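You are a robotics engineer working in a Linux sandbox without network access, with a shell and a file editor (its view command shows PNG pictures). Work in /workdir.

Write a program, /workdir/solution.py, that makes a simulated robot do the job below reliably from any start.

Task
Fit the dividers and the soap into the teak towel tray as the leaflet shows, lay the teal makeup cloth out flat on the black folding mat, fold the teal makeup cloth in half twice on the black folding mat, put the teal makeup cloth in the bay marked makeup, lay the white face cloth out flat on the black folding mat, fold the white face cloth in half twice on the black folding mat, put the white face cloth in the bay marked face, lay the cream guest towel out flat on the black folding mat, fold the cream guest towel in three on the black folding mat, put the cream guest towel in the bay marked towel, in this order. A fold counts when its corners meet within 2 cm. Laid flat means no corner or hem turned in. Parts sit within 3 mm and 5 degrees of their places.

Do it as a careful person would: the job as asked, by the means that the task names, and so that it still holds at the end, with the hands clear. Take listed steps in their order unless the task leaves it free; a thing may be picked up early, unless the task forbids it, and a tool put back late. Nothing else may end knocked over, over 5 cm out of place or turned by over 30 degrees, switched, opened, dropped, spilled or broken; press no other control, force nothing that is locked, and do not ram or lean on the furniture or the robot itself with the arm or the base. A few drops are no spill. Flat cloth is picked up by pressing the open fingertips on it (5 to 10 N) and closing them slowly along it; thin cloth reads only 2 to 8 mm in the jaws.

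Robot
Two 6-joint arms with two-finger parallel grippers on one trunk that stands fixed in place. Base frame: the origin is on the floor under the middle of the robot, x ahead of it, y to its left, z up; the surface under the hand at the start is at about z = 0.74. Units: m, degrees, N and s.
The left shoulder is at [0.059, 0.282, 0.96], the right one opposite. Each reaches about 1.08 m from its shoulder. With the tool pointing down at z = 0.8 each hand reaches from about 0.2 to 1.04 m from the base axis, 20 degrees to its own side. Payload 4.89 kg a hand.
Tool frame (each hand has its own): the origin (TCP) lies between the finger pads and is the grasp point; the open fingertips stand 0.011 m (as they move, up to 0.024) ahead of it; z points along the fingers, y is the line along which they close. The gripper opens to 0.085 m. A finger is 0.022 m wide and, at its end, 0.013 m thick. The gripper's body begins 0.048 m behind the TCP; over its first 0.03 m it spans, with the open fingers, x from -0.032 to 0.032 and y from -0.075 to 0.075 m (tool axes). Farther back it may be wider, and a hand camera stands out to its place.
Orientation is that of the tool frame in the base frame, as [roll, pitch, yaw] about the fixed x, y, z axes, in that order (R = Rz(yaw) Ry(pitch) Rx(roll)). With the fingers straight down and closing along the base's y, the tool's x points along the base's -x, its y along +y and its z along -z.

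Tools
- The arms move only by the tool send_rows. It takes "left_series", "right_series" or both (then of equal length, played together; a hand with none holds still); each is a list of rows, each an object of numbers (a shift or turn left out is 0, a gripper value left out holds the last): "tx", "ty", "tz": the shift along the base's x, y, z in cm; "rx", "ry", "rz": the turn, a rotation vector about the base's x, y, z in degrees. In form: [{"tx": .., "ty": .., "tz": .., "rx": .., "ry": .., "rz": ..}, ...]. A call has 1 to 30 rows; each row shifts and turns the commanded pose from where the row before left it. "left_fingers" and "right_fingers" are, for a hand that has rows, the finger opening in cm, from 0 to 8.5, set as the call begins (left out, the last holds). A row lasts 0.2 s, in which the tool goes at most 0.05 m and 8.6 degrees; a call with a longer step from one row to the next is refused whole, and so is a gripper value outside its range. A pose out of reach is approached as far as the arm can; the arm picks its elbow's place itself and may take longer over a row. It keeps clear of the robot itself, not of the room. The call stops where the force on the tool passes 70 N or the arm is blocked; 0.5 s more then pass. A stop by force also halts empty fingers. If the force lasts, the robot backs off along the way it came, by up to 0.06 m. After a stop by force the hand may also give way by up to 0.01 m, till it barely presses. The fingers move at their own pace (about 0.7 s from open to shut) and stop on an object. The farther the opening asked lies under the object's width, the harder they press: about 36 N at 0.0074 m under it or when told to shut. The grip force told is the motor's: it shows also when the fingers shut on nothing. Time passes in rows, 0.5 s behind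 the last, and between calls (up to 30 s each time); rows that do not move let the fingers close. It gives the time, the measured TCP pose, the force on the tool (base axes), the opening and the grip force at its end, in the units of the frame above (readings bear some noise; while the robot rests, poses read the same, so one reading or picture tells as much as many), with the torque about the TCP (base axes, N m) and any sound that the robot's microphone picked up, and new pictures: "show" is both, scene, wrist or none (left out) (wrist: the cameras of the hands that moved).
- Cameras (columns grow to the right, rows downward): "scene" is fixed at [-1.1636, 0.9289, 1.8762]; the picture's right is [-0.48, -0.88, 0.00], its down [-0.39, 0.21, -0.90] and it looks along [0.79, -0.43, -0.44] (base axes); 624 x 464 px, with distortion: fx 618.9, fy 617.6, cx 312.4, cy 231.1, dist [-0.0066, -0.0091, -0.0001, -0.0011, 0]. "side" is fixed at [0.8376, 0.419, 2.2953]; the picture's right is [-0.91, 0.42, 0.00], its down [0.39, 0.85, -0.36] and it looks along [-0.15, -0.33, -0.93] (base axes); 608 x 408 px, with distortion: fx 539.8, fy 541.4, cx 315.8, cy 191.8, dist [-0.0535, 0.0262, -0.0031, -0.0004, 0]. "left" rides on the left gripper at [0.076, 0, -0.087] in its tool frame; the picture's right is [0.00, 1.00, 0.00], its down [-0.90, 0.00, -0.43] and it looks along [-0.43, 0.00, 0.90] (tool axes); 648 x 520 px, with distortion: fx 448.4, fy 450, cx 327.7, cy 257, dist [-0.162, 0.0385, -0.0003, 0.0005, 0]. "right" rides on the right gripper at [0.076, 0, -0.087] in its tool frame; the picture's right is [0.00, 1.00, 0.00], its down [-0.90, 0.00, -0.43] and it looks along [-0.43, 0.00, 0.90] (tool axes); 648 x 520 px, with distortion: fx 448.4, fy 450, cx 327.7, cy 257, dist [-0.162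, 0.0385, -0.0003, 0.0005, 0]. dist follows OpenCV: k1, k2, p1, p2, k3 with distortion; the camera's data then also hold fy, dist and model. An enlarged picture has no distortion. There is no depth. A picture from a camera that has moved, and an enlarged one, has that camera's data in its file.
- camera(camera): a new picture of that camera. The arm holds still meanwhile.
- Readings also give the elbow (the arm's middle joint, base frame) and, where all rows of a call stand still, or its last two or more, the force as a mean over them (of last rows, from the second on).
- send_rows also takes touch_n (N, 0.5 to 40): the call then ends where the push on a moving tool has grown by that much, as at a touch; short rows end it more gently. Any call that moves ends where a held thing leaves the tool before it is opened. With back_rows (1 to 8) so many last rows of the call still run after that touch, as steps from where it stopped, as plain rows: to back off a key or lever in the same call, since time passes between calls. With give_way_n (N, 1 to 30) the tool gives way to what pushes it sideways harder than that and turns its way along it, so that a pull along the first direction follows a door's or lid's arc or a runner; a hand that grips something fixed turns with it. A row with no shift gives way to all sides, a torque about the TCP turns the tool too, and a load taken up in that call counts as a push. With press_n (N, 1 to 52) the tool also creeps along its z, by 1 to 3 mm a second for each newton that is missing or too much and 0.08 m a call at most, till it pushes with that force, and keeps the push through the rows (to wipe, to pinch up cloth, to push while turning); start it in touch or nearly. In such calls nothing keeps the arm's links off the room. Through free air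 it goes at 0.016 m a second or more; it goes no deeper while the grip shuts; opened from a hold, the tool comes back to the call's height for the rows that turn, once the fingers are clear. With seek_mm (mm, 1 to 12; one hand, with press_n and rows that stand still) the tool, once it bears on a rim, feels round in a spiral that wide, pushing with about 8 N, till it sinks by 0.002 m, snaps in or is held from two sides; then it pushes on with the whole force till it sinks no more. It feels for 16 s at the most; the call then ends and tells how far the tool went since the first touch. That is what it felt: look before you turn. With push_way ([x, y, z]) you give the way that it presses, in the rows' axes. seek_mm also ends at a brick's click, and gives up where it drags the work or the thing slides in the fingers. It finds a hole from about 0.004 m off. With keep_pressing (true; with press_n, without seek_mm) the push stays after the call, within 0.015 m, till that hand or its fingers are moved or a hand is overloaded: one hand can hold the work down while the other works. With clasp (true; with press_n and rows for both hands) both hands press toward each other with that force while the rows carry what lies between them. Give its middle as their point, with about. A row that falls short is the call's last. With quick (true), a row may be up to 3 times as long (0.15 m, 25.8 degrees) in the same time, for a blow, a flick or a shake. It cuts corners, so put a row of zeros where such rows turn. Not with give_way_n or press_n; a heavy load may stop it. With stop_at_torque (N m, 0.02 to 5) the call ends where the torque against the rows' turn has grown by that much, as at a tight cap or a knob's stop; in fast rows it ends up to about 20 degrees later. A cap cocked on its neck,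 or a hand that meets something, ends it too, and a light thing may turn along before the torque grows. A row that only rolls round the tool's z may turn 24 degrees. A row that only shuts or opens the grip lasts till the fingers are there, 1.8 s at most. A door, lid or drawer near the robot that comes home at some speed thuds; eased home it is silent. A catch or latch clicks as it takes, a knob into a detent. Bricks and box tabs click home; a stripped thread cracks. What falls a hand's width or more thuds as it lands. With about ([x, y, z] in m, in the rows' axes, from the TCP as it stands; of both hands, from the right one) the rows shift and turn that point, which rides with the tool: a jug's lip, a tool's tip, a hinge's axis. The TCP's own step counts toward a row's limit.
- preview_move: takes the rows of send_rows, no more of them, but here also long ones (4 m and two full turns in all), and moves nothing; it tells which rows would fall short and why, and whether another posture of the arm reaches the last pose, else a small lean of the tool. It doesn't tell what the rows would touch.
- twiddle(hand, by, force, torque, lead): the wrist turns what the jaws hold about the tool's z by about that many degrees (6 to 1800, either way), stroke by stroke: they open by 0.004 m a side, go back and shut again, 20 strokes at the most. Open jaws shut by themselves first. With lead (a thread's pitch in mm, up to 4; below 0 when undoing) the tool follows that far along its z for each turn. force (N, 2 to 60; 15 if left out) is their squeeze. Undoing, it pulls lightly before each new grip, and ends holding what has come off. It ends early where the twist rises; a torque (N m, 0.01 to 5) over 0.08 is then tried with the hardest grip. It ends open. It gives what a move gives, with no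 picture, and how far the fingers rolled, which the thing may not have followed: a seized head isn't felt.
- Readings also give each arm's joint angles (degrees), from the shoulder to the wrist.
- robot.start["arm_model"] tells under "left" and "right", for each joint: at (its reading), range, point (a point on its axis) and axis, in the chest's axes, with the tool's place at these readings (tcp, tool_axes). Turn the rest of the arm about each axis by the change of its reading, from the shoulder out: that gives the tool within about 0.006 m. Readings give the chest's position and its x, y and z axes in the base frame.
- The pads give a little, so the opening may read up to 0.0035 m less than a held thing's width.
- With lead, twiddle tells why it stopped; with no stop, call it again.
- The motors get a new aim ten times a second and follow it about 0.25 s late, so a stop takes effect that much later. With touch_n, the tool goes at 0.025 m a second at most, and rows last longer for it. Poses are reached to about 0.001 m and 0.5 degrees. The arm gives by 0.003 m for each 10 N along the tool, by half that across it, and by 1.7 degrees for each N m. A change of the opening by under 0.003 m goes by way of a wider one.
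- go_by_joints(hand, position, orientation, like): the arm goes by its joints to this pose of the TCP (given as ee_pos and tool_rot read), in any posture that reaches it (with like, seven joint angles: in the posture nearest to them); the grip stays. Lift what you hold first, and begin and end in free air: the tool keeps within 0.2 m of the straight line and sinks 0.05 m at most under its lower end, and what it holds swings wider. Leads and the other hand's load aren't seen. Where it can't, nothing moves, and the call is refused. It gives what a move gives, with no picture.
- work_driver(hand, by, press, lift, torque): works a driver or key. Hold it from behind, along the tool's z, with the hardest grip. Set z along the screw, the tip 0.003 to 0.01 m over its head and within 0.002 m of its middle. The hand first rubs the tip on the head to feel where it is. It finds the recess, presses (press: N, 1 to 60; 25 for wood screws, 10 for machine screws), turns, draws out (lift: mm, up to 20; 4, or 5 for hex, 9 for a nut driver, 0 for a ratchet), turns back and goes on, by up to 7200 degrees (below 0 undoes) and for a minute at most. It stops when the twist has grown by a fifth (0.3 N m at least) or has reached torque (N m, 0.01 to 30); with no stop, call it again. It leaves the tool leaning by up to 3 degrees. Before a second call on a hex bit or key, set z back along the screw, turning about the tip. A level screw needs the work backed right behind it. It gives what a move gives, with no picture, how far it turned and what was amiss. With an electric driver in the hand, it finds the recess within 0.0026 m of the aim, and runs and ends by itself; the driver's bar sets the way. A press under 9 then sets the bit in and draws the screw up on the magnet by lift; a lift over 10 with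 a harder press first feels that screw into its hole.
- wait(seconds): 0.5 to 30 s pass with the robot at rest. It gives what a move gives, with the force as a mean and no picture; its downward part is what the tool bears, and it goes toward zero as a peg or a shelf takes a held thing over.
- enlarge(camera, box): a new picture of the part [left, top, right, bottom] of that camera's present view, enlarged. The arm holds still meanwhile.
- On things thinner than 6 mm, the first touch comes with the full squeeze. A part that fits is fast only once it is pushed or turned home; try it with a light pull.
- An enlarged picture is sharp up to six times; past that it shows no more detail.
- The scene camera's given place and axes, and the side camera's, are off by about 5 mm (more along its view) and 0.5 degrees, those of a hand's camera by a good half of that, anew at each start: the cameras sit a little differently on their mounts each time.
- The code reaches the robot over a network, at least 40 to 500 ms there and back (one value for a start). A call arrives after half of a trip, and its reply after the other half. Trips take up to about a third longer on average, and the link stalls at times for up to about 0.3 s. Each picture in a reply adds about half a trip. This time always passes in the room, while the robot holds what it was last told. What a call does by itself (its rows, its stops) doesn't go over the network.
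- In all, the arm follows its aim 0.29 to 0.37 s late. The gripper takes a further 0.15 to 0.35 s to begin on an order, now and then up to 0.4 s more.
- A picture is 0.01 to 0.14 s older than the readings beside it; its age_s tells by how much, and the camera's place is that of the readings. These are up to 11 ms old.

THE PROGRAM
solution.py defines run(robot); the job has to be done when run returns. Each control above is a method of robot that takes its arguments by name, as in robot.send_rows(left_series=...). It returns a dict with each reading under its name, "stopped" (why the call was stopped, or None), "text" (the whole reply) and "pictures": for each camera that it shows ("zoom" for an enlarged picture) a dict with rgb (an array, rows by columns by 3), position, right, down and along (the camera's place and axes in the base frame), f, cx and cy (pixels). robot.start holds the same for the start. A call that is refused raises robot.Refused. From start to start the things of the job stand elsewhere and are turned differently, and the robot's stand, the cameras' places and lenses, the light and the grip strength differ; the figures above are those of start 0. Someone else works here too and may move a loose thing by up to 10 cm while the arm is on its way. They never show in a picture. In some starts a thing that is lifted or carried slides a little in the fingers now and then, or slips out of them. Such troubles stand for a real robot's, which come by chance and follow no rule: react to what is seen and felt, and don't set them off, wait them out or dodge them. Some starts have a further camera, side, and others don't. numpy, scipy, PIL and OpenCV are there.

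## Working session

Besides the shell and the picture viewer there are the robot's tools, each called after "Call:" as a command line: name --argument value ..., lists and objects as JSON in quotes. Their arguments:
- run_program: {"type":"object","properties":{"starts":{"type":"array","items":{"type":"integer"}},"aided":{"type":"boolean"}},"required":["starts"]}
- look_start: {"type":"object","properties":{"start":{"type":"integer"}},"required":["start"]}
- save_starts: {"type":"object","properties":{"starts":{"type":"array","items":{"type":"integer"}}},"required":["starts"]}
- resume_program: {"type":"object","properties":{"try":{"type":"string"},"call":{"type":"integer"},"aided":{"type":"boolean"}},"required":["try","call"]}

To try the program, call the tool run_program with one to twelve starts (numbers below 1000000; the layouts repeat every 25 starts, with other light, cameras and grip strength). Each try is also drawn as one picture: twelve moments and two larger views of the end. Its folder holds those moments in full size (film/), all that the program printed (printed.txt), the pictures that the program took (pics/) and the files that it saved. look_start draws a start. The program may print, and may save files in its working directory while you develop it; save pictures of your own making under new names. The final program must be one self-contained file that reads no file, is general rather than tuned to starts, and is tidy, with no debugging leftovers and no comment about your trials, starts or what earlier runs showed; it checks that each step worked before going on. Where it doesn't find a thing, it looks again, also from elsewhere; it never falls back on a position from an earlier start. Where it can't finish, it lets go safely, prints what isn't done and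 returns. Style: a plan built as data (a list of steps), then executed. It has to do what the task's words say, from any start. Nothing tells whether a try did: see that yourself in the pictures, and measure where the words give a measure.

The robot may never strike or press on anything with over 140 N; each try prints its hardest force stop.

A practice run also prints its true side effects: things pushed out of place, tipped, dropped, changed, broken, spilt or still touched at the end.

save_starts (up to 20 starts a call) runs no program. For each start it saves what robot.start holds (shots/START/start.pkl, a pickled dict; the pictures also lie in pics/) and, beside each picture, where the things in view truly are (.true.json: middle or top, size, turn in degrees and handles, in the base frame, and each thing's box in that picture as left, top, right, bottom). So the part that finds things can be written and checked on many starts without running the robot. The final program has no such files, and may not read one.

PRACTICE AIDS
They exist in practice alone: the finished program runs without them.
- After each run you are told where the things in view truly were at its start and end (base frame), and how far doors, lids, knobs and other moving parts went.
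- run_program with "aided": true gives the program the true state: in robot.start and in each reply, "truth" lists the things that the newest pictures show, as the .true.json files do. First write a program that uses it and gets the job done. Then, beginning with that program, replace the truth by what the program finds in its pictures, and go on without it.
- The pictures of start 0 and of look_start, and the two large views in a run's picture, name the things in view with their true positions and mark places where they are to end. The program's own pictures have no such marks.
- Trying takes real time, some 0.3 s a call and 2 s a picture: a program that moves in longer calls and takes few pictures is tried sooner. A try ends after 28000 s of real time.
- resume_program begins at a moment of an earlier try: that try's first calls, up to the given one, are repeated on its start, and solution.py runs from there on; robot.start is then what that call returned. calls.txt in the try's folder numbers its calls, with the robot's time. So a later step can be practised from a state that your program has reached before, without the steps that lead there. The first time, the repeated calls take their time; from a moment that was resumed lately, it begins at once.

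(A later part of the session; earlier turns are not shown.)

```bash
cd /workdir; cat dev/p5_cloth.py | tail -n +301
```

```text
        self.rise(hands)

    def lay_crease(self, route, forward):
        """Pinches up a crease, takes it along a route of four legs and draws the fingers off it."""
        arms = self.arms
        self.pinch(route[0][0], 0.042)
        arms.go(tracks(route[1:3]), speed=0.11, rest=2)
        arms.go(tracks(route[3:]), speed=0.1)
        self.release(0.02)
        arms.go({h: [leaned(h, shifted(q, 0.022 * forward, 0.014)), leaned(h, shifted(q, 0.025 * forward, 0.05))]
                 for h, q in arms.aim.items()}, speed=0.1)
        arms.go(route[2][-1])

    def recover(self):
        """After a trouble: lowers onto the mat any cloth that hangs from the hands, and clears them away."""
        held, self.holding = {h: self.arms.aim[h] for h in self.holding}, []
        if held and min(q[2] for q in held.values()) > TRAY_RIM + 0.02:
            shift = self.mat - np.mean([q[:2] for q in held.values()], 0)
            stops = [{h: leaned(h, pose(q[:2] + shift, z or q[2], q[3])) for h, q in held.items()} for z in (None, MAT + 0.04)]
            if len(held) == 2:
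                stops = [paired(both) for both in stops]
            if all(stops):
                with contextlib.suppress(Trouble):
                    self.arms.go({h: [stop[h] for stop in stops] for h in held}, speed=0.12)
        self.arms.clear_away()

    # -- laying flat

    def fetch(self, cloth, blob):
        """Lifts the cloth out of the tray and trails it onto the mat."""
        hand, length = "right", np.linalg.norm(cloth.size)
        point = max(blob.chart.xy[blob.depths() > 0.012][::41], key=lambda p: min(self.trays.wall_gap(p), 0.05)
                    + 0.1 * np.linalg.norm(p - blob.middle) + 0.005 * self.dice.random())
        q = pose(point, TRAY_FLOOR + 0.06, self.tray.yaw + 90)
        self.pinch({hand: shifted(leaned(hand, q, way(q[3])), z=-0.055)}, 0.045)
        stops = [(point, TRAY_RIM + 0.8 * length), (self.mat - 0.13 * Y, TRAY_RIM + 0.8 * length), (self.mat + 0.1 * Y, MAT + 0.02)]
        self.arms.go({hand: [leaned(hand, pose(xy, z, q[3])) for xy, z in stops]}, speed=0.16)
        self.rise(self.release(0.035))

    def drag_out(self, cloth, blob):
        """Hangs the cloth from one outlying point and trails it onto the mat, which leaves a corner at its tail."""
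        arms, hand, length = self.arms, "left", np.linalg.norm(cloth.size)
        along = way(np.clip(72 + heading(self.mat), 65, 100))

        def worth(tip):
            point, _, angle = tip
            return (np.linalg.norm(point - blob.middle) - 0.001 * abs(angle - 85) + 0.04 * self.dice.random()
                    - 3 * max(0, np.linalg.norm(point - shoulder(hand)[:2]) - 0.92) - (self.tray.distance(point) < 0.06)
                    - 0.5 * (self.last_move == "drag") * (point - blob.middle) @ along)

        point, inward, _ = max(tips_of(blob), key=worth)
        note("drag_out", point)
        q = pose(point + 0.036 * inward, MAT + 0.07, wrap(heading(inward) + 30, 180) - 30)
        self.pinch({hand: shifted(leaned(hand, q, way(q[3])), z=-0.07)}, 0.05, least=0.0016)
        q = arms.aim[hand]
        start = self.lane(0.0, 0.03) - (0.01, 0) - 0.165 * along
        end = start + along * (length - 0.04)
        yaw = np.clip(wrap(heading(-along) + q[3] - heading(inward) + 30) - 30, -150, 120)
        arms.go({hand: [leaned(hand, pose(q[:2] - (0.04, 0), TABLE + length * 0.8, q[3])),
                        leaned(hand, pose(start, MAT + length, yaw)),
                        leaned(hand, pose(end - 0.06 * along, MAT + 0.04, yaw)),
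                        leaned(hand, pose(end, MAT + 0.012, yaw))]})
        self.rise(self.release(0.035))

    def plan_spread(self, cloth, blob, hem, lengthwise, flip):
        """How to hang the cloth from two points of a hem and trail it onto the mat.

        It is trailed along the mat's length or across it, and with flip it lands with its other face up."""
        drop = sum(cloth.size) - hem.full if hem.full else 0.9 * np.linalg.norm(cloth.size)
        spare = 0 if lengthwise else MAT_HALF[1] - (hem.full or hem.length) / 2 - 0.018
        lane = self.lane(min(spare, 0.03 * bool(hem.full)), min(spare, 0.07))
        turn = 0 if hem.full else np.clip(1.1 * heading(self.mat), -25, 25)
        laid = drop if lengthwise else min(drop, 0.29)

        def stations(hold):
            sense = np.sign(way(hold.angle - 90) @ hem.inward) * (1 if flip else -1)
            angle = 90 + (90 * sense if lengthwise else turn)
            hold.forward = f = way(angle - 90) * sense
            end = lane + f * (laid / 2 - 0.04)
            start = end - f * min(drop + 0.02, 0.31)
            hold.stations = [station(hold.middle + 0.3 * drop * hem.inward, MAT + 0.7 * drop, hold.angle, slack=0.008),
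                             station((hold.middle + start) / 2, MAT + drop + 0.03, (hold.angle + angle) / 2, slack=0.008),
                             station(start, MAT + drop + 0.01, angle), station(end - 0.05 * f, MAT + 0.05, angle),
                             station(end, MAT + (0.01 if hem.full else 0.028), angle)]
            return hold.stations

        opening = 0.034 if hem.worth else 0.044
        insets = [max(np.clip(0.1 * (hem.full or hem.length), 0.013, 0.024), 1.4 * blunt + 0.012) for blunt in hem.blunt]
        ends = [hem.start + insets[0] * hem.along, hem.end - insets[1] * hem.along]
        if hem.worth:
            ends = [blob.exit(p + 0.02 * hem.inward, -hem.inward) + (opening / 2 - BEYOND) * hem.inward for p in ends]
        hold, route = best_route(*ends, stations)
        if not all(map(self.clears_tray, route[0][0].values())):
            raise Trouble("the hem lies too near the tray")
        return hold, route, opening

    def spread(self, hem, hold, route, opening):
        """Carries out such a plan. A hem that lies short of its length is drawn taut on the way."""
        arms = self.arms
        note("spread", hem.start, hem.end, round(hem.length, 3), hem.full, round(hold.angle), hold.twists, hold.forward, [len(leg) for leg in route])
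        self.pinch(route[0][0], opening, hem.inward, 1.5 * bool(hem.worth))
        give = hem.full - 0.006 - hem.length if hem.full else 0 if hem.worth else 0.08
        slack = int(give > 0.012)
        if slack:
            arms.go(tracks(route[1:2]))
            apart = {h: shifted(q, SIDE[h] * way(hold.angle) * (give + 0.008) / 2) for h, q in route[1][-1].items()}
            if all(in_reach(h, q) for h, q in apart.items()):
                taut = arms.go(apart, speed=0.015, touch_n=2.5)
                hold.span = np.linalg.norm((arms.aim["left"] - arms.aim["right"])[:2]) - 0.004 * taut
                note("stretched", taut, hold.span, give)
                route = hold.route(hold.stations) or route
        arms.go(tracks(route[1 + slack:4]), rest=3)
        arms.go(tracks(route[4:]), speed=0.16)
        self.led = hold.forward
        if hem.full:
            self.brush_out(hold.forward, 0.0075)
        else:
            self.rise(self.release(0.05))

    def spreads(self, cloth, blob):
        """The hems worth taking, each with a way to trail it, the most promising first."""
        options = []
        for hem in hems_of(blob, cloth):
            worth = hem.worth + 0.04 * self.dice.random() + 0.08 * ((hem.full or 0) > cloth.size[0])
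            if self.led is not None:
                worth += -0.35 * (hem.inward @ self.led < -0.7) + 0.04 * (bool(hem.full) and hem.inward @ self.led > 0.7)
            if worth > 0.11:
                turns = (True, False) if hem.full and hem.full < cloth.size[1] else (False,)
                options += [(worth - 0.08 * k - 0.06 * (not flip), hem, lengthwise, flip)
                            for k, lengthwise in enumerate(turns) for flip in (True, False)]
        options = [option[1:] for option in sorted(options, key=lambda option: -option[0])[:12]]
        far = max(itertools.combinations([point + 0.01 * inward for point, inward, _ in tips_of(blob)], 2),
                  key=lambda pair: np.linalg.norm(pair[0] - pair[1]) + 0.03 * self.dice.random(), default=None)
        if far and np.linalg.norm(far[0] - far[1]) > 0.2 and self.last_move != "stretch":
            options.append((Hem(*far, None), False, True))
        return options

    def unfold(self, cloth, blob, afresh):
        """One move that should leave the cloth flatter; returns its kind."""
        if self.tray.distance(blob.middle) < 0.01:
            self.fetch(cloth, blob)
            return "fetch"
        for hem, lengthwise, flip in () if afresh else self.spreads(cloth, blob):
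            try:
                plan = self.plan_spread(cloth, blob, hem, lengthwise, flip)
            except Trouble:
                note("no route", hem.start, hem.end, lengthwise, flip)
                continue
            note("plan", lengthwise, flip)
            self.spread(hem, *plan)
            return "whole" if hem.full else "part" if hem.worth else "stretch"
        self.led = None
        self.drag_out(cloth, blob)
        return "drag"

    def lay_flat(self, cloth):
        """Looks and unfolds in turn until the outline is the flat cloth's. Where that stalls it begins afresh."""
        self.last_move = self.led = None
        best, stalls, ease = 0.0, 0, 0.0
        for move in range(25):
            self.arms.check_time()
            blob = self.look(cloth)
            sheet, spread = Sheet(blob), blob.area / np.prod(cloth.size)
            note("STATE", self.last_move, round(spread, 3), 1000 * sheet.sides, 1000 * sheet.diagonals, 1000 * sheet.dents, 1000 * sheet.blunt, 1000 * (sheet.middle - self.mat))
            if self.on_mat(sheet) and sheet.is_flat(cloth, ease):
                return (f"{move} moves, sides {millimetres(sheet.sides)}, "
                        f"corners rounded by {millimetres(sheet.blunt)}, {100 * spread:.0f} % of its area")
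            if sheet.is_spread(cloth, 0.016):
                ease = min(ease + 0.001, MOST_EASE)
            if spread > best + 0.04 or spread > 0.8 or self.last_move == "drag":
                best, stalls = spread, 0
            try:
                self.last_move = self.unfold(cloth, blob, stalls >= 4 or np.linalg.norm(blob.middle - self.mat) > 0.23)
                self.places[cloth] = self.mat
                stalls += 1
                snap(None, self.last_move)
            except Trouble as trouble:
                print(f"   {trouble}")
                snap(None, "fail")
                stalls += 0.5
                self.recover()
        raise Trouble("it won't lie flat")

    # -- folding

    def fold_in_half(self, cloth):
        """Lifts the middle line with both hands, lets the halves hang and lays them down together."""
        sheet = self.seen_flat(cloth)
        f, half = -SIDE[self.better_hand] * Y, sheet.size[1] / 2
        goal = self.lane(0.03, 0.06) - 0.004 * X
        end = goal + f * (half / 2 - 0.015)

        def stations(hold):
            angle = hold.angle + wrap(-hold.angle, 180)
            return [station(hold.middle, MAT + half + 0.02, hold.angle),
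                    station(end - f * (half + 0.01), MAT + half + 0.015, angle),
                    station(end - 0.04 * f, MAT + 0.035, angle, -25 * f), station(end, MAT + 0.014, angle, -35 * f)]

        reach = sheet.x * (sheet.size[0] / 2 - 0.022) + FOLD_SKEW * f
        self.lay_crease(best_route(sheet.middle + reach, sheet.middle - reach, stations)[1], f)
        self.places[cloth] = goal
        snap(None, "fold1")
        return f"sides {millimetres(self.seen_halved(cloth).sides)}"

    def fold_again(self, cloth):
        """Scoops up both layers of the far end and lays them on the near end."""
        sheet, hand = self.seen_halved(cloth), self.better_hand
        f, depth, yaw = -sheet.x, scoop_depth(FOLD_SCOOP), heading(sheet.x) - 90 * SIDE[hand]
        far, near = (np.mean([sheet.blob.exit(sheet.middle + s * 0.048 * sheet.y, d) for s in (1, -1)], 0) for d in (-f, f))
        start, end = far + depth * f, near - depth * f
        rise = 0.45 * np.linalg.norm(end - start)
        arc = [leaned(hand, pose(start + t * (end - start), MAT + z, yaw), way(yaw))
               for t, z in ((0, 0), (0.15, 0.72 * rise), (0.48, 1.05 * rise), (0.8, 0.72 * rise), (1, 0.016))]
        note("again", [q[3:] for q in arc])
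        self.pinch({hand: arc[0]}, FOLD_SCOOP, f, 2.5, 3)
        self.arms.go({hand: arc[1:]}, speed=0.1)
        self.brush_out(f, FOLD_BRUSH)
        self.places[cloth] = (sheet.middle + near) / 2
        snap(None, "fold2")
        return f"sides {millimetres(self.seen_folded(cloth).sides)}"

    def fold_in_three(self, cloth):
        """Lifts the line a third of the way along and lays it on the other end, so that the towel lies in a Z."""
        sheet = self.seen_flat(cloth)
        f, third = -SIDE[self.better_hand] * sheet.y, sheet.size[1] / 3
        line = sheet.middle - f * third / 2
        crease = line + f * third

        def stations(hold):
            return [station(line + f * third * 0.3, MAT + third * 0.7, hold.angle),
                    station(crease - f * 0.005, MAT + third - 0.008, hold.angle),
                    station(crease + f * (third - 0.015) * 0.7, MAT + third * 0.6, hold.angle),
                    station(crease + f * (third - 0.02), MAT + 0.018, hold.angle, -25 * f)]

        ends = [sheet.blob.exit(line, s * sheet.x) - 0.022 * s * sheet.x for s in (1, -1)]
        self.lay_crease(best_route(*ends, stations)[1], f)
        self.places[cloth] = crease + f * third / 2
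        snap(None, "fold3")
        return f"sides {millimetres(self.seen_folded(cloth).sides)}"

    # -- putting away

    def stow(self, cloth):
        self.trays.find_tray()
        if self.tray.distance(self.places[cloth]) > 0:
            self.carry_to_bay(cloth)
        return self.check_bay(cloth)

    def carry_to_bay(self, cloth):
        """Scoops up one end of the folded cloth, carries it hanging and trails it into its bay."""
        arms, hand, depth = self.arms, "right", scoop_depth(STOW_SCOOP)
        snap(None, "pick")
        sheet = self.seen_folded(cloth)
        length = sheet.size[0]
        near_room = sheet.middle[0] - length / 2 - (self.mat[0] - MAT_HALF[0])
        inward = sheet.x if cloth is CREAM and near_room > 0.012 else -sheet.x
        q = pose(sheet.blob.exit(sheet.middle, -inward) + depth * inward, MAT + 0.06, heading(sheet.x) + 90)
        self.pinch({hand: shifted(leaned(hand, q, way(q[3])), z=-0.06)}, STOW_SCOOP, inward, 3, 3, least=0.004)
        f, yaw, hang = -np.sign(inward[0]) * way(self.tray.yaw), self.tray.yaw + 90, length - depth
        bay, high = self.tray.at(*cloth.bay), TRAY_RIM + hang + 0.035
        over, end = bay - f * (length / 2 - 0.05), bay + f * (hang - length / 2 - 0.006)
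        stages = [(0.12, 0, [(q[:2] + 0.3 * hang * inward, MAT + 0.7 * hang, q[3]), (q[:2] + 0.5 * hang * inward, high, q[3])]),
                  (0.16, 2, [((q[:2] + over) / 2, high, yaw), (over, high, yaw)]),
                  (0.08, 0, [(over, TRAY_FLOOR + hang + 0.022, yaw), (bay - f * (length / 2 + 0.004), TRAY_FLOOR + hang + 0.012, yaw),
                             (end - 0.035 * f, TRAY_FLOOR + 0.035, yaw), (end, TRAY_FLOOR + 0.008, yaw)])]
        for speed, rest, stops in stages:
            if arms.width(hand) < HELD:
                raise Undone("it slipped from the fingers")
            arms.go({hand: [leaned(hand, pose(*stop)) for stop in stops]}, speed=speed, rest=rest)
            self.places[cloth] = stops[-1][0]
        self.rise(self.release(0.045))
        snap(None, "bay")

    def check_bay(self, cloth):
        bay = self.tray.at(*cloth.bay)
        view = self.eyes.view("right", bay - (0.015, 0), 0.3 + 0.5 * cloth.folded[0], 0, TRAY_FLOOR)
        chart = Chart(view, bay, (0.24, 0.36), TRAY_FLOOR + 0.006)
        blob = self.patch(chart, cloth)
        snap("bay", bay, cloth)
        if not blob or (blob.mask & ~chart.box(bay, np.add(cloth.bay_half, 0.008), self.tray.yaw)).sum() > 100:
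            raise Undone("it does not lie within its bay")
        sheet, offset = Sheet(blob), blob.deepest_edge()
        note("BAY", 1000 * sheet.sides, 1000 * sheet.dents, 1000 * sheet.blunt, offset, 1000 * (sheet.middle - bay))
        if not sheet.measures(cloth.folded, 0.022):
            raise Undone(f"in its bay, its sides are {millimetres(sheet.sides)}")
        self.stowed.append(cloth)
        return f"sides {millimetres(sheet.sides)}"
```

```bash
cd /workdir; cat dev/p2_vision.py dev/p3_eyes.py
```

```text
# ---------------------------------------------------------------- seeing

TABLE = 0.74

# Hand-camera pixels that the open fingers and the gripper cover, as parts of the picture's size.
GRIPPER_SHADOW = [[(0, 0.76), (0.10, 0.68), (0.19, 0.58), (0.29, 0.58), (0.30, 0.72), (0.24, 0.96), (0, 1)],
                  [(1, 0.76), (0.91, 0.68), (0.82, 0.58), (0.72, 0.58), (0.70, 0.72), (0.77, 0.96), (1, 1)],
                  [(0, 0.95), (1, 0.95), (1, 1), (0, 1)]]


class View:
    """One picture with its camera. Colours are (brightness, red, blue) logs against the table's."""

    def __init__(self, picture, mount=np.zeros(6)):
        self.rgb = picture["rgb"]
        self.told = (np.array(picture["position"], float),
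                     Rotation.from_matrix([picture["right"], picture["down"], picture["along"]]))
        self.place, self.axes = self.camera(mount)
        self.focal = np.array([picture["f"], picture.get("fy", picture["f"])], float)
        self.centre = np.array([picture["cx"], picture["cy"]], float)
        self.dist = np.array(picture.get("dist", np.zeros(5)), float)
        self.size = np.array(self.rgb.shape[1::-1])
        hidden = np.zeros(self.rgb.shape[:2], np.uint8)
        for outline in GRIPPER_SHADOW:
            cv2.fillPoly(hidden, [(np.array(outline) * self.size).astype(np.int32)], 1)
        self.clear = hidden == 0
        smooth = log_colours(cv2.GaussianBlur(self.rgb.astype(np.float32), (0, 0), 3))[self.clear]
        smooth = smooth[smooth[:, 0] > np.log(35)]
        table = np.median(smooth[smooth[:, 2] >= np.quantile(smooth[:, 2], 0.85)], axis=0)
        table = np.median(smooth[np.abs(smooth - table)[:, 1:].max(1) < 0.045], axis=0)
        self.colour = log_colours(cv2.GaussianBlur(self.rgb.astype(np.float32), (0, 0), 0.7)) - table

    def camera(self, mount):
        """The camera's place and axes, corrected by a shift and a turn on its mount."""
        place, turn = self.told
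        return place + turn.inv().apply(mount[:3]), (Rotation.from_rotvec(mount[3:]) * turn).as_matrix()

    def pixels(self, points):
        local = (np.asarray(points, float) - self.place) @ self.axes.T
        x, y = np.moveaxis(local[..., :2] / np.maximum(local[..., 2:], 1e-3), -1, 0)
        k1, k2, p1, p2, k3 = self.dist
        r = np.minimum(x * x + y * y, 2.0)
        gain = 1 + r * (k1 + r * (k2 + r * k3))
        bent = np.stack([x * gain + 2 * p1 * x * y + p2 * (r + 2 * x * x),
                         y * gain + p1 * (r + 2 * y * y) + 2 * p2 * x * y], -1)
        return bent * self.focal + self.centre

    def sample(self, points):
        """Colours at a grid of points in space, and whether each is in clear view."""
        uv = self.pixels(points).astype(np.float32)
        colour = cv2.remap(self.colour, uv, None, cv2.INTER_LINEAR)
        return colour, cv2.remap(self.clear.astype(np.uint8), uv, None, cv2.INTER_NEAREST) > 0

    def edges(self, points, outward, contrast, reach):
        """Where the contrast falls most steeply near each point: which points have such an edge, and its rays."""
        steps = np.linspace(-reach - 0.002, reach + 0.002, 2 * int((reach + 0.002) / 0.00025) + 1)
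        lines = points[:, None] + steps[:, None] * outward[:, None]
        shade = cv2.remap(self.rgb.astype(np.float32) @ np.float32(contrast), self.pixels(lines).astype(np.float32),
                          None, cv2.INTER_CUBIC)
        pixel = np.linalg.norm(points.mean(0) - self.place) / self.focal[0]
        fall = -ndimage.gaussian_filter1d(shade, max(2, 0.9 * pixel / 0.00025), axis=1, order=1)
        best = 6 + fall[:, 6:-6].argmax(1)
        before, peak, after = (fall[np.arange(len(points)), best + k] for k in (-1, 0, 1))
        offset = steps[best] + 0.00025 * np.clip((after - before) / (4 * peak - 2 * before - 2 * after + 1e-9), -1, 1)
        good = self.sample(lines)[1].all(1) & (peak * pixel / 0.00025 > 3.5) & (peak >= np.maximum(before, after))
        return good, ((points + offset[:, None] * outward - self.place) @ self.axes.T)[good]


def log_colours(rgb):
    r, g, b = np.moveaxis(np.log(rgb + 2), -1, 0)
    return np.stack([g, r - g, b - g], -1)


class Chart:
    """A view redrawn from straight above on a level plane: rows run along x, columns along y."""

    def __init__(self, view, middle, half, z, cell=0.001):
        self.cell = cell
        self.origin = np.asarray(middle, float) - half
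        rows, columns = (2 * np.asarray(half) / cell).astype(int)
        self.xy = self.origin + cell * np.moveaxis(np.mgrid[:rows, :columns], 0, -1)
        colour, self.seen = view.sample(np.dstack([self.xy, np.full((rows, columns), z)]))
        self.light, self.red, self.blue = np.moveaxis(colour, -1, 0)

    def box(self, middle, half, yaw=0.0):
        d = self.xy - middle
        return (np.abs(d @ way(yaw)) < half[0]) & (np.abs(d @ way(yaw + 90)) < half[1])

    def blobs(self, mask, least, trim=0.003, bridge=0.003):
        """The mask's filled patches of at least that area, the largest first."""
        mask = (mask & self.seen).astype(np.uint8)
        for operation, size in ((cv2.MORPH_OPEN, trim), (cv2.MORPH_CLOSE, bridge)):
            n = int(size / self.cell) | 1
            mask = cv2.morphologyEx(mask, operation, cv2.getStructuringElement(cv2.MORPH_ELLIPSE, (n, n)))
        contours = cv2.findContours(mask, cv2.RETR_EXTERNAL, cv2.CHAIN_APPROX_NONE)[0]
        found = [Blob(self, c) for c in contours if cv2.contourArea(c) * self.cell ** 2 > least]
        return sorted(found, key=lambda blob: -blob.area)


class Blob:
    """A patch on a chart; its outline runs anticlockwise as seen from above."""

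    def __init__(self, chart, contour):
        self.chart = chart
        self.mask = cv2.drawContours(np.zeros(chart.seen.shape, np.uint8), [contour], -1, 1, -1) > 0
        self.area = self.mask.sum() * chart.cell ** 2
        self.middle = chart.xy[self.mask].mean(0)
        points = chart.origin + chart.cell * contour[:, 0, ::-1]
        if cv2.contourArea(points.astype(np.float32), True) < 0:
            points = points[::-1]
        points = ndimage.gaussian_filter1d(points, 1.0, axis=0, mode="wrap")
        ring = np.vstack([points, points[:1]])
        walked = np.append(0, np.cumsum(np.linalg.norm(np.diff(ring, axis=0), axis=1)))
        marks = np.arange(0, walked[-1], 0.001)
        self.outline = np.stack([np.interp(marks, walked, ring[:, k]) for k in (0, 1)], -1)
        self.whole = not (self.mask & ~ndimage.binary_erosion(chart.seen, iterations=3)).any()

    def depths(self):
        """How far inside the outline each cell of the chart lies."""
        return ndimage.distance_transform_edt(self.mask) * self.chart.cell

    def deepest_edge(self):
        """How far inside the outline the edge of an upper layer shows, as a thin dark line."""
        xx, yy, xy = (ndimage.gaussian_filter(self.chart.light, 1.2, order=o) for o in ((2, 0), (0, 2), (1, 1)))
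        dark = (xx + yy) / 2 + np.hypot((xx - yy) / 2, xy)
        lines = ndimage.label((dark > 0.014) & self.mask, np.ones((3, 3)))[0]
        sizes = np.bincount(lines.ravel())
        return self.depths()[(lines > 0) & (sizes[lines] > 30)].max(initial=0)

    def exit(self, start, direction):
        """The last point of the outline on a line through the start."""
        near = self.outline[np.abs((self.outline - start) @ across(direction)) < 0.004]
        return start + direction * ((near - start) @ direction).max(initial=0)

    def rectangle(self):
        """Corners of the tightest rectangle round the patch, anticlockwise."""
        corners = cv2.boxPoints(cv2.minAreaRect((1000 * self.outline).astype(np.float32))) / 1000
        return corners.astype(float)[np.argsort([heading(c - corners.mean(0)) for c in corners])]


def is_wood(c):
    return (c.red > 0.17) & (c.red - c.blue > 0.47)


def is_tray(c):
    """The tray's wood, also where it gleams, and its labels."""
    return (c.red > 0.26) | (c.blue < -0.42) | ((c.red > 0.2) & (c.light < 0))


def is_teal(c):
    return (c.red < -0.06) & (c.red + c.blue < -0.2)


def is_pale(c):
    return (c.red > 0.07) & (c.red < 0.36) & (c.blue < -0.08) & (c.light - 1.5 * c.blue > 0.25)


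def yellowish(c, margin):
    core = ndimage.binary_opening(is_pale(c) & (cv2.GaussianBlur(c.blue, (0, 0), 2) < -0.205), iterations=7)
    return ndimage.binary_dilation(core, iterations=margin)


def is_white(c):
    return is_pale(c) & ~yellowish(c, 6)


def is_cream(c):
    return is_pale(c) & (c.blue > -0.6) & yellowish(c, 25)


def stretch_of(outline, first, last):
    return np.roll(outline, -first, 0)[:(last - first) % len(outline) + 1]


class Line:
    """The straight line through a stretch of outline, but for that part of it at either end."""

    def __init__(self, points, skip=0.1):
        cut = int(skip * len(points))
        middle = points[cut:len(points) - cut].mean(0)
        along = np.linalg.svd(points[cut:len(points) - cut] - middle, full_matrices=False)[2][0]
        self.along = along * np.sign(along @ (points[-1] - points[0]))
        self.start, self.end = (middle + self.along * ((p - middle) @ self.along) for p in (points[0], points[-1]))
        self.length = np.linalg.norm(self.end - self.start)
        self.bend = np.ptp((points - middle) @ across(self.along))

    def meet(self, other):
        normal = across(other.along)
        return self.end + self.along * ((other.start - self.end) @ normal) / (self.along @ normal or 1e-9)


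class Corner:
    """Where two straight sides of an outline meet, and how far short of that point the outline stays."""

    def __init__(self, outline, before, after):
        self.before, self.after = before, after
        self.angle = 180 - wrap(heading(after.along) - heading(before.along))
        self.point = before.meet(after)
        if np.linalg.norm(outline - self.point, axis=1).min() > 0.026 or not 55 < self.angle < 135:
            self.point = (before.end + after.start) / 2
        gaps = np.linalg.norm(outline - self.point, axis=1)
        self.index, self.blunt = gaps.argmin(), gaps.min()
        self.squareness = (np.exp(-((self.angle - 90) / 19) ** 2) * min(1, min(before.length, after.length) / 0.055)
                           * np.interp(self.blunt, (0.005, 0.025), (1, 0.6)))


def corners_of(blob):
    """The outward corners between the straight sides of a patch's outline, in order."""
    outline = blob.outline
    rough = cv2.approxPolyDP((1000 * outline).astype(np.float32), 2, True)[:, 0] / 1000
    marks = sorted(set(spatial.distance.cdist(rough, outline).argmin(1)))
    while len(marks) > 3:
        joined = [Line(stretch_of(outline, a, b)) for a, b in zip(np.roll(marks, 1), np.roll(marks, -1))]
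        bends = [line.bend / (0.004 + 0.025 * line.length) for line in joined]
        if min(bends) > 1:
            break
        del marks[np.argmin(bends)]
    sides = [Line(stretch_of(outline, a, b)) for a, b in zip(marks, np.roll(marks, -1))]
    sides = [side for side in sides if side.length > 0.036]
    corners = [Corner(outline, a, b) for a, b in zip(sides, sides[1:] + sides[:1]) if np.linalg.norm(a.end - b.start) < 0.055]
    return [corner for corner in corners if corner.angle < 155]


def tips_of(blob, span=20):
    """The points at which a patch's outline juts out: each with the way inward and its angle."""
    p = blob.outline
    ahead, behind = np.roll(p, -span, 0) - p, np.roll(p, span, 0) - p
    angle = (heading(behind.T) - heading(ahead.T)) % 360
    sharpest = ndimage.minimum_filter1d(angle, 2 * span - 5, mode="wrap")
    return [(p[i], unit(ahead[i] + behind[i]), angle[i]) for i in np.flatnonzero((angle == sharpest) & (angle < 160))]


class Box:
    """An upright box: its middle and turn on the table, its half sizes and the heights of its foot and top."""

    def __init__(self, middle, yaw, half, foot, top):
        self.middle, self.yaw, self.half, self.foot, self.top = np.array(middle, float), yaw, np.array(half), foot, top
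        self.support = 0.0

    def at(self, along, aside=0.0):
        return self.middle + along * way(self.yaw) + aside * way(self.yaw + 90)

    def distance(self, xy):
        local = np.array([way(self.yaw), way(self.yaw + 90)]) @ (xy - self.middle)
        return np.linalg.norm(np.maximum(np.abs(local) - self.half, 0))

    def silhouette(self, eye):
        """Points on the outline that the box shows to a camera, and the side that each belongs to."""
        points, sides = [], []
        for side in range(4):
            out, reach, span = way(self.yaw + 90 * side), self.half[side % 2], self.half[1 - side % 2]
            z = self.foot if (eye[:2] - self.middle) @ out > reach else self.top
            for t in np.linspace(-1, 1, max(8, int(span / 0.003))) * (0.95 * span - 0.0015):
                points.append([*(self.middle + reach * out + t * across(out)), z])
                sides.append(side)
        return np.array(points), np.array(sides)

    def fit(self, views, contrast, reaches=(0.01, 0.004, 0.002), mounts=None):
        """Moves the box onto the edges that the views show.

        With mounts, one for each view, these are corrected too. Sets support: the part of the outline found."""
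        free = [] if mounts is None else list({id(m): m for m in mounts}.values())
        for reach in reaches:
            found, total = [], 0
            for view in views:
                points, sides = self.silhouette(view.place)
                outward = np.c_[way(self.yaw + 90 * sides).T, np.zeros(len(sides))]
                good, rays = view.edges(points, outward, contrast, reach)
                found.append((rays, points[good, 2], sides[good]))
                total += view.sample(points[None])[1].sum()

            def misses(values):
                for k, mount in enumerate(free):
                    mount[:] = values[3 + 6 * k:9 + 6 * k] / 1000
                gaps = [(values[:3] - guess[:3]) / 100, values[3:] / 10]
                for k, (view, (rays, z, sides)) in enumerate(zip(views, found)):
                    if free:
                        view.place, view.axes = view.camera(mounts[k])
                    sight = rays @ view.axes
                    xy = view.place[:2] + sight[:, :2] * ((z - view.place[2]) / sight[:, 2])[:, None]
                    out = way(values[2] + 90 * sides).T
                    gaps.append(((1000 * xy - values[:2]) * out).sum(1) - 1000 * self.half[sides % 2])
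                return np.concatenate(gaps)

            guess = np.concatenate([1000 * self.middle, [self.yaw], *(1000 * m for m in free)])
            values = optimize.least_squares(misses, guess, loss="cauchy", f_scale=200 * reach, max_nfev=40).x
            self.gaps = misses(values)[len(values):]
            self.middle, self.yaw = values[:2] / 1000, values[2]
        self.support = (np.abs(self.gaps) < 1.2).sum() / max(total, 1)
        sides = np.concatenate([sides for _, _, sides in found])
        for side in (0, 1):
            ahead, behind = (self.gaps[sides == side + k] for k in (0, 2))
            if min(len(ahead), len(behind)) > 2:
                self.middle += way(self.yaw + 90 * side) * (np.median(ahead) - np.median(behind)) / 2000
        return self


def best_place(chart, pattern, yaws, allowed=True):
    """Where a pattern suits the chart best: its score, middle and turn.

    The pattern lists masks, each with the half sizes of the rectangle it should fill and of a hole in that."""
    size = int(max(np.linalg.norm(outer) for _, outer, _ in pattern) / chart.cell) + 1
    xy = chart.cell * np.moveaxis(np.mgrid[-size:size + 1, -size:size + 1], 0, -1)
    best = (-1.0, None, None)
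    for yaw in yaws:
        local = np.abs(xy @ np.array([way(yaw), way(yaw + 90)]).T)
        score = 0
        for mask, outer, hole in pattern:
            part = np.float32((local < outer).all(-1) & ~(local < hole).all(-1))
            score += cv2.filter2D(np.where(chart.seen, mask, np.float32(0.5)), -1, part / part.sum(),
                                  borderType=cv2.BORDER_CONSTANT)
        score = ndimage.uniform_filter(score, 3) * allowed / len(pattern)
        index = np.unravel_index(score.argmax(), score.shape)
        if score[index] > best[0]:
            best = (float(score[index]), chart.xy[index], float(yaw))
    return best


def ringed(mask, half, gap=0.0):
    """The pattern of a rectangle of that mask with none of it round about."""
    return [(mask, half, 0), (~mask, np.add(half, gap + 0.01), np.add(half, gap))]


def is_mat(c):
    return (c.light < 0.05) & (np.abs(c.red - 0.12) < 0.07) & (np.abs(c.blue + 0.1) < 0.07)


MAT = 0.743
MAT_HALF = np.array([0.145, 0.19])
DARK_ON_BLUE = (0, -0.4, -0.6)
WOOD_ON_BLUE = (0.6, 0, -0.6)


def lookout(hand, target, distance, yaw=0.0, z=TABLE, slant=0.0):
    """The pose in reach from which the clear part of the hand's picture shows the target most steeply."""
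    sight = np.array([-0.25, 0, 0.968])
    out = unit(np.asarray(target) - shoulder(hand)[:2])
    for tilt in range(0, 60, 2):
        q = pose((0, 0), 0, yaw, tilt * out + (slant - 14.5) * way(yaw))
        turn = rotation_of(q)
        q[:3] = np.append(target, z) - turn.apply(distance * sight + LENS - (0, 0, TIP))
        if arm_stretch(hand, q) < ARM_LENGTH - 0.01:
            break
    return q


class Eyes:
    """The two hand cameras, and the mat by which they are calibrated."""

    def __init__(self, arms):
        self.arms = arms
        self.mounts = {h: np.zeros(6) for h in HANDS}
        self.mat = np.array([0.6, 0.0])

    def parked(self, hand, *busy):
        """A pose beside the mat and beside the places where the other hand will be busy."""
        aside = max(SIDE[hand] * xy[1] for xy in (self.mat, *busy)) + 0.42
        return pose((max(self.mat[0] - 0.2, 0.4), SIDE[hand] * min(aside, 0.75)), 1.02, -60 * SIDE[hand])

    def park(self):
        self.arms.travel({h: self.parked(h) for h in HANDS})

    def take(self, hand):
        return View(self.arms.call("camera", camera=hand)["pictures"][hand], self.mounts[hand])

    def view(self, hand, target, *how):
        self.arms.travel({hand: lookout(hand, target, *how), OTHER[hand]: self.parked(OTHER[hand], target)},
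                         fingers={hand: WIDE})
        return self.take(hand)

    def find_mat(self):
        targets = [(0.55, 0.0), (0.6, -0.25), (0.6, 0.3)]
        for _ in range(7):
            target = targets.pop(0)
            targets.append(target)
            chart = Chart(self.view("left" if target[1] > -0.02 else "right", target, 0.62), target, (0.36, 0.52), MAT, 0.003)
            score, middle, yaw = best_place(chart, ringed(is_mat(chart), MAT_HALF), range(-12, 13, 3))
            note("mat", score, middle, yaw)
            if score > 0.7 and chart.seen[chart.box(middle, MAT_HALF + 0.02, yaw)].all():
                return Box(middle, yaw, MAT_HALF, TABLE, MAT)
            if score > 0.55 and np.linalg.norm(middle - target) > 0.02:
                targets.insert(0, middle - (0.02, 0))
        raise Trouble("the mat is not in sight")

    def calibrate(self):
        """Finds the mat, and from several views of its edges how each camera sits on its hand."""
        mat = self.find_mat()
        self.mat = mat.middle
        shots = [(h, self.mat + (-0.03, aside * SIDE[h]), distance, yaw * SIDE[h]) for h in HANDS
                 for aside, distance, yaw in ((-0.09, 0.48, 35), (0.13, 0.40, -15), (0.14, 0.46, -100))]
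        views = [self.view(*shot) for shot in shots]
        mat.fit(views, DARK_ON_BLUE, (0.016, 0.006, 0.003, 0.002), [self.mounts[shot[0]] for shot in shots])
        note("calibrated", mat.middle, mat.yaw, mat.support, np.median(np.abs(mat.gaps)), [1000 * m for m in self.mounts.values()])
        if mat.support < 0.5:
            raise Trouble("the mat's edges don't agree between the views")
        self.mat = mat.middle
```

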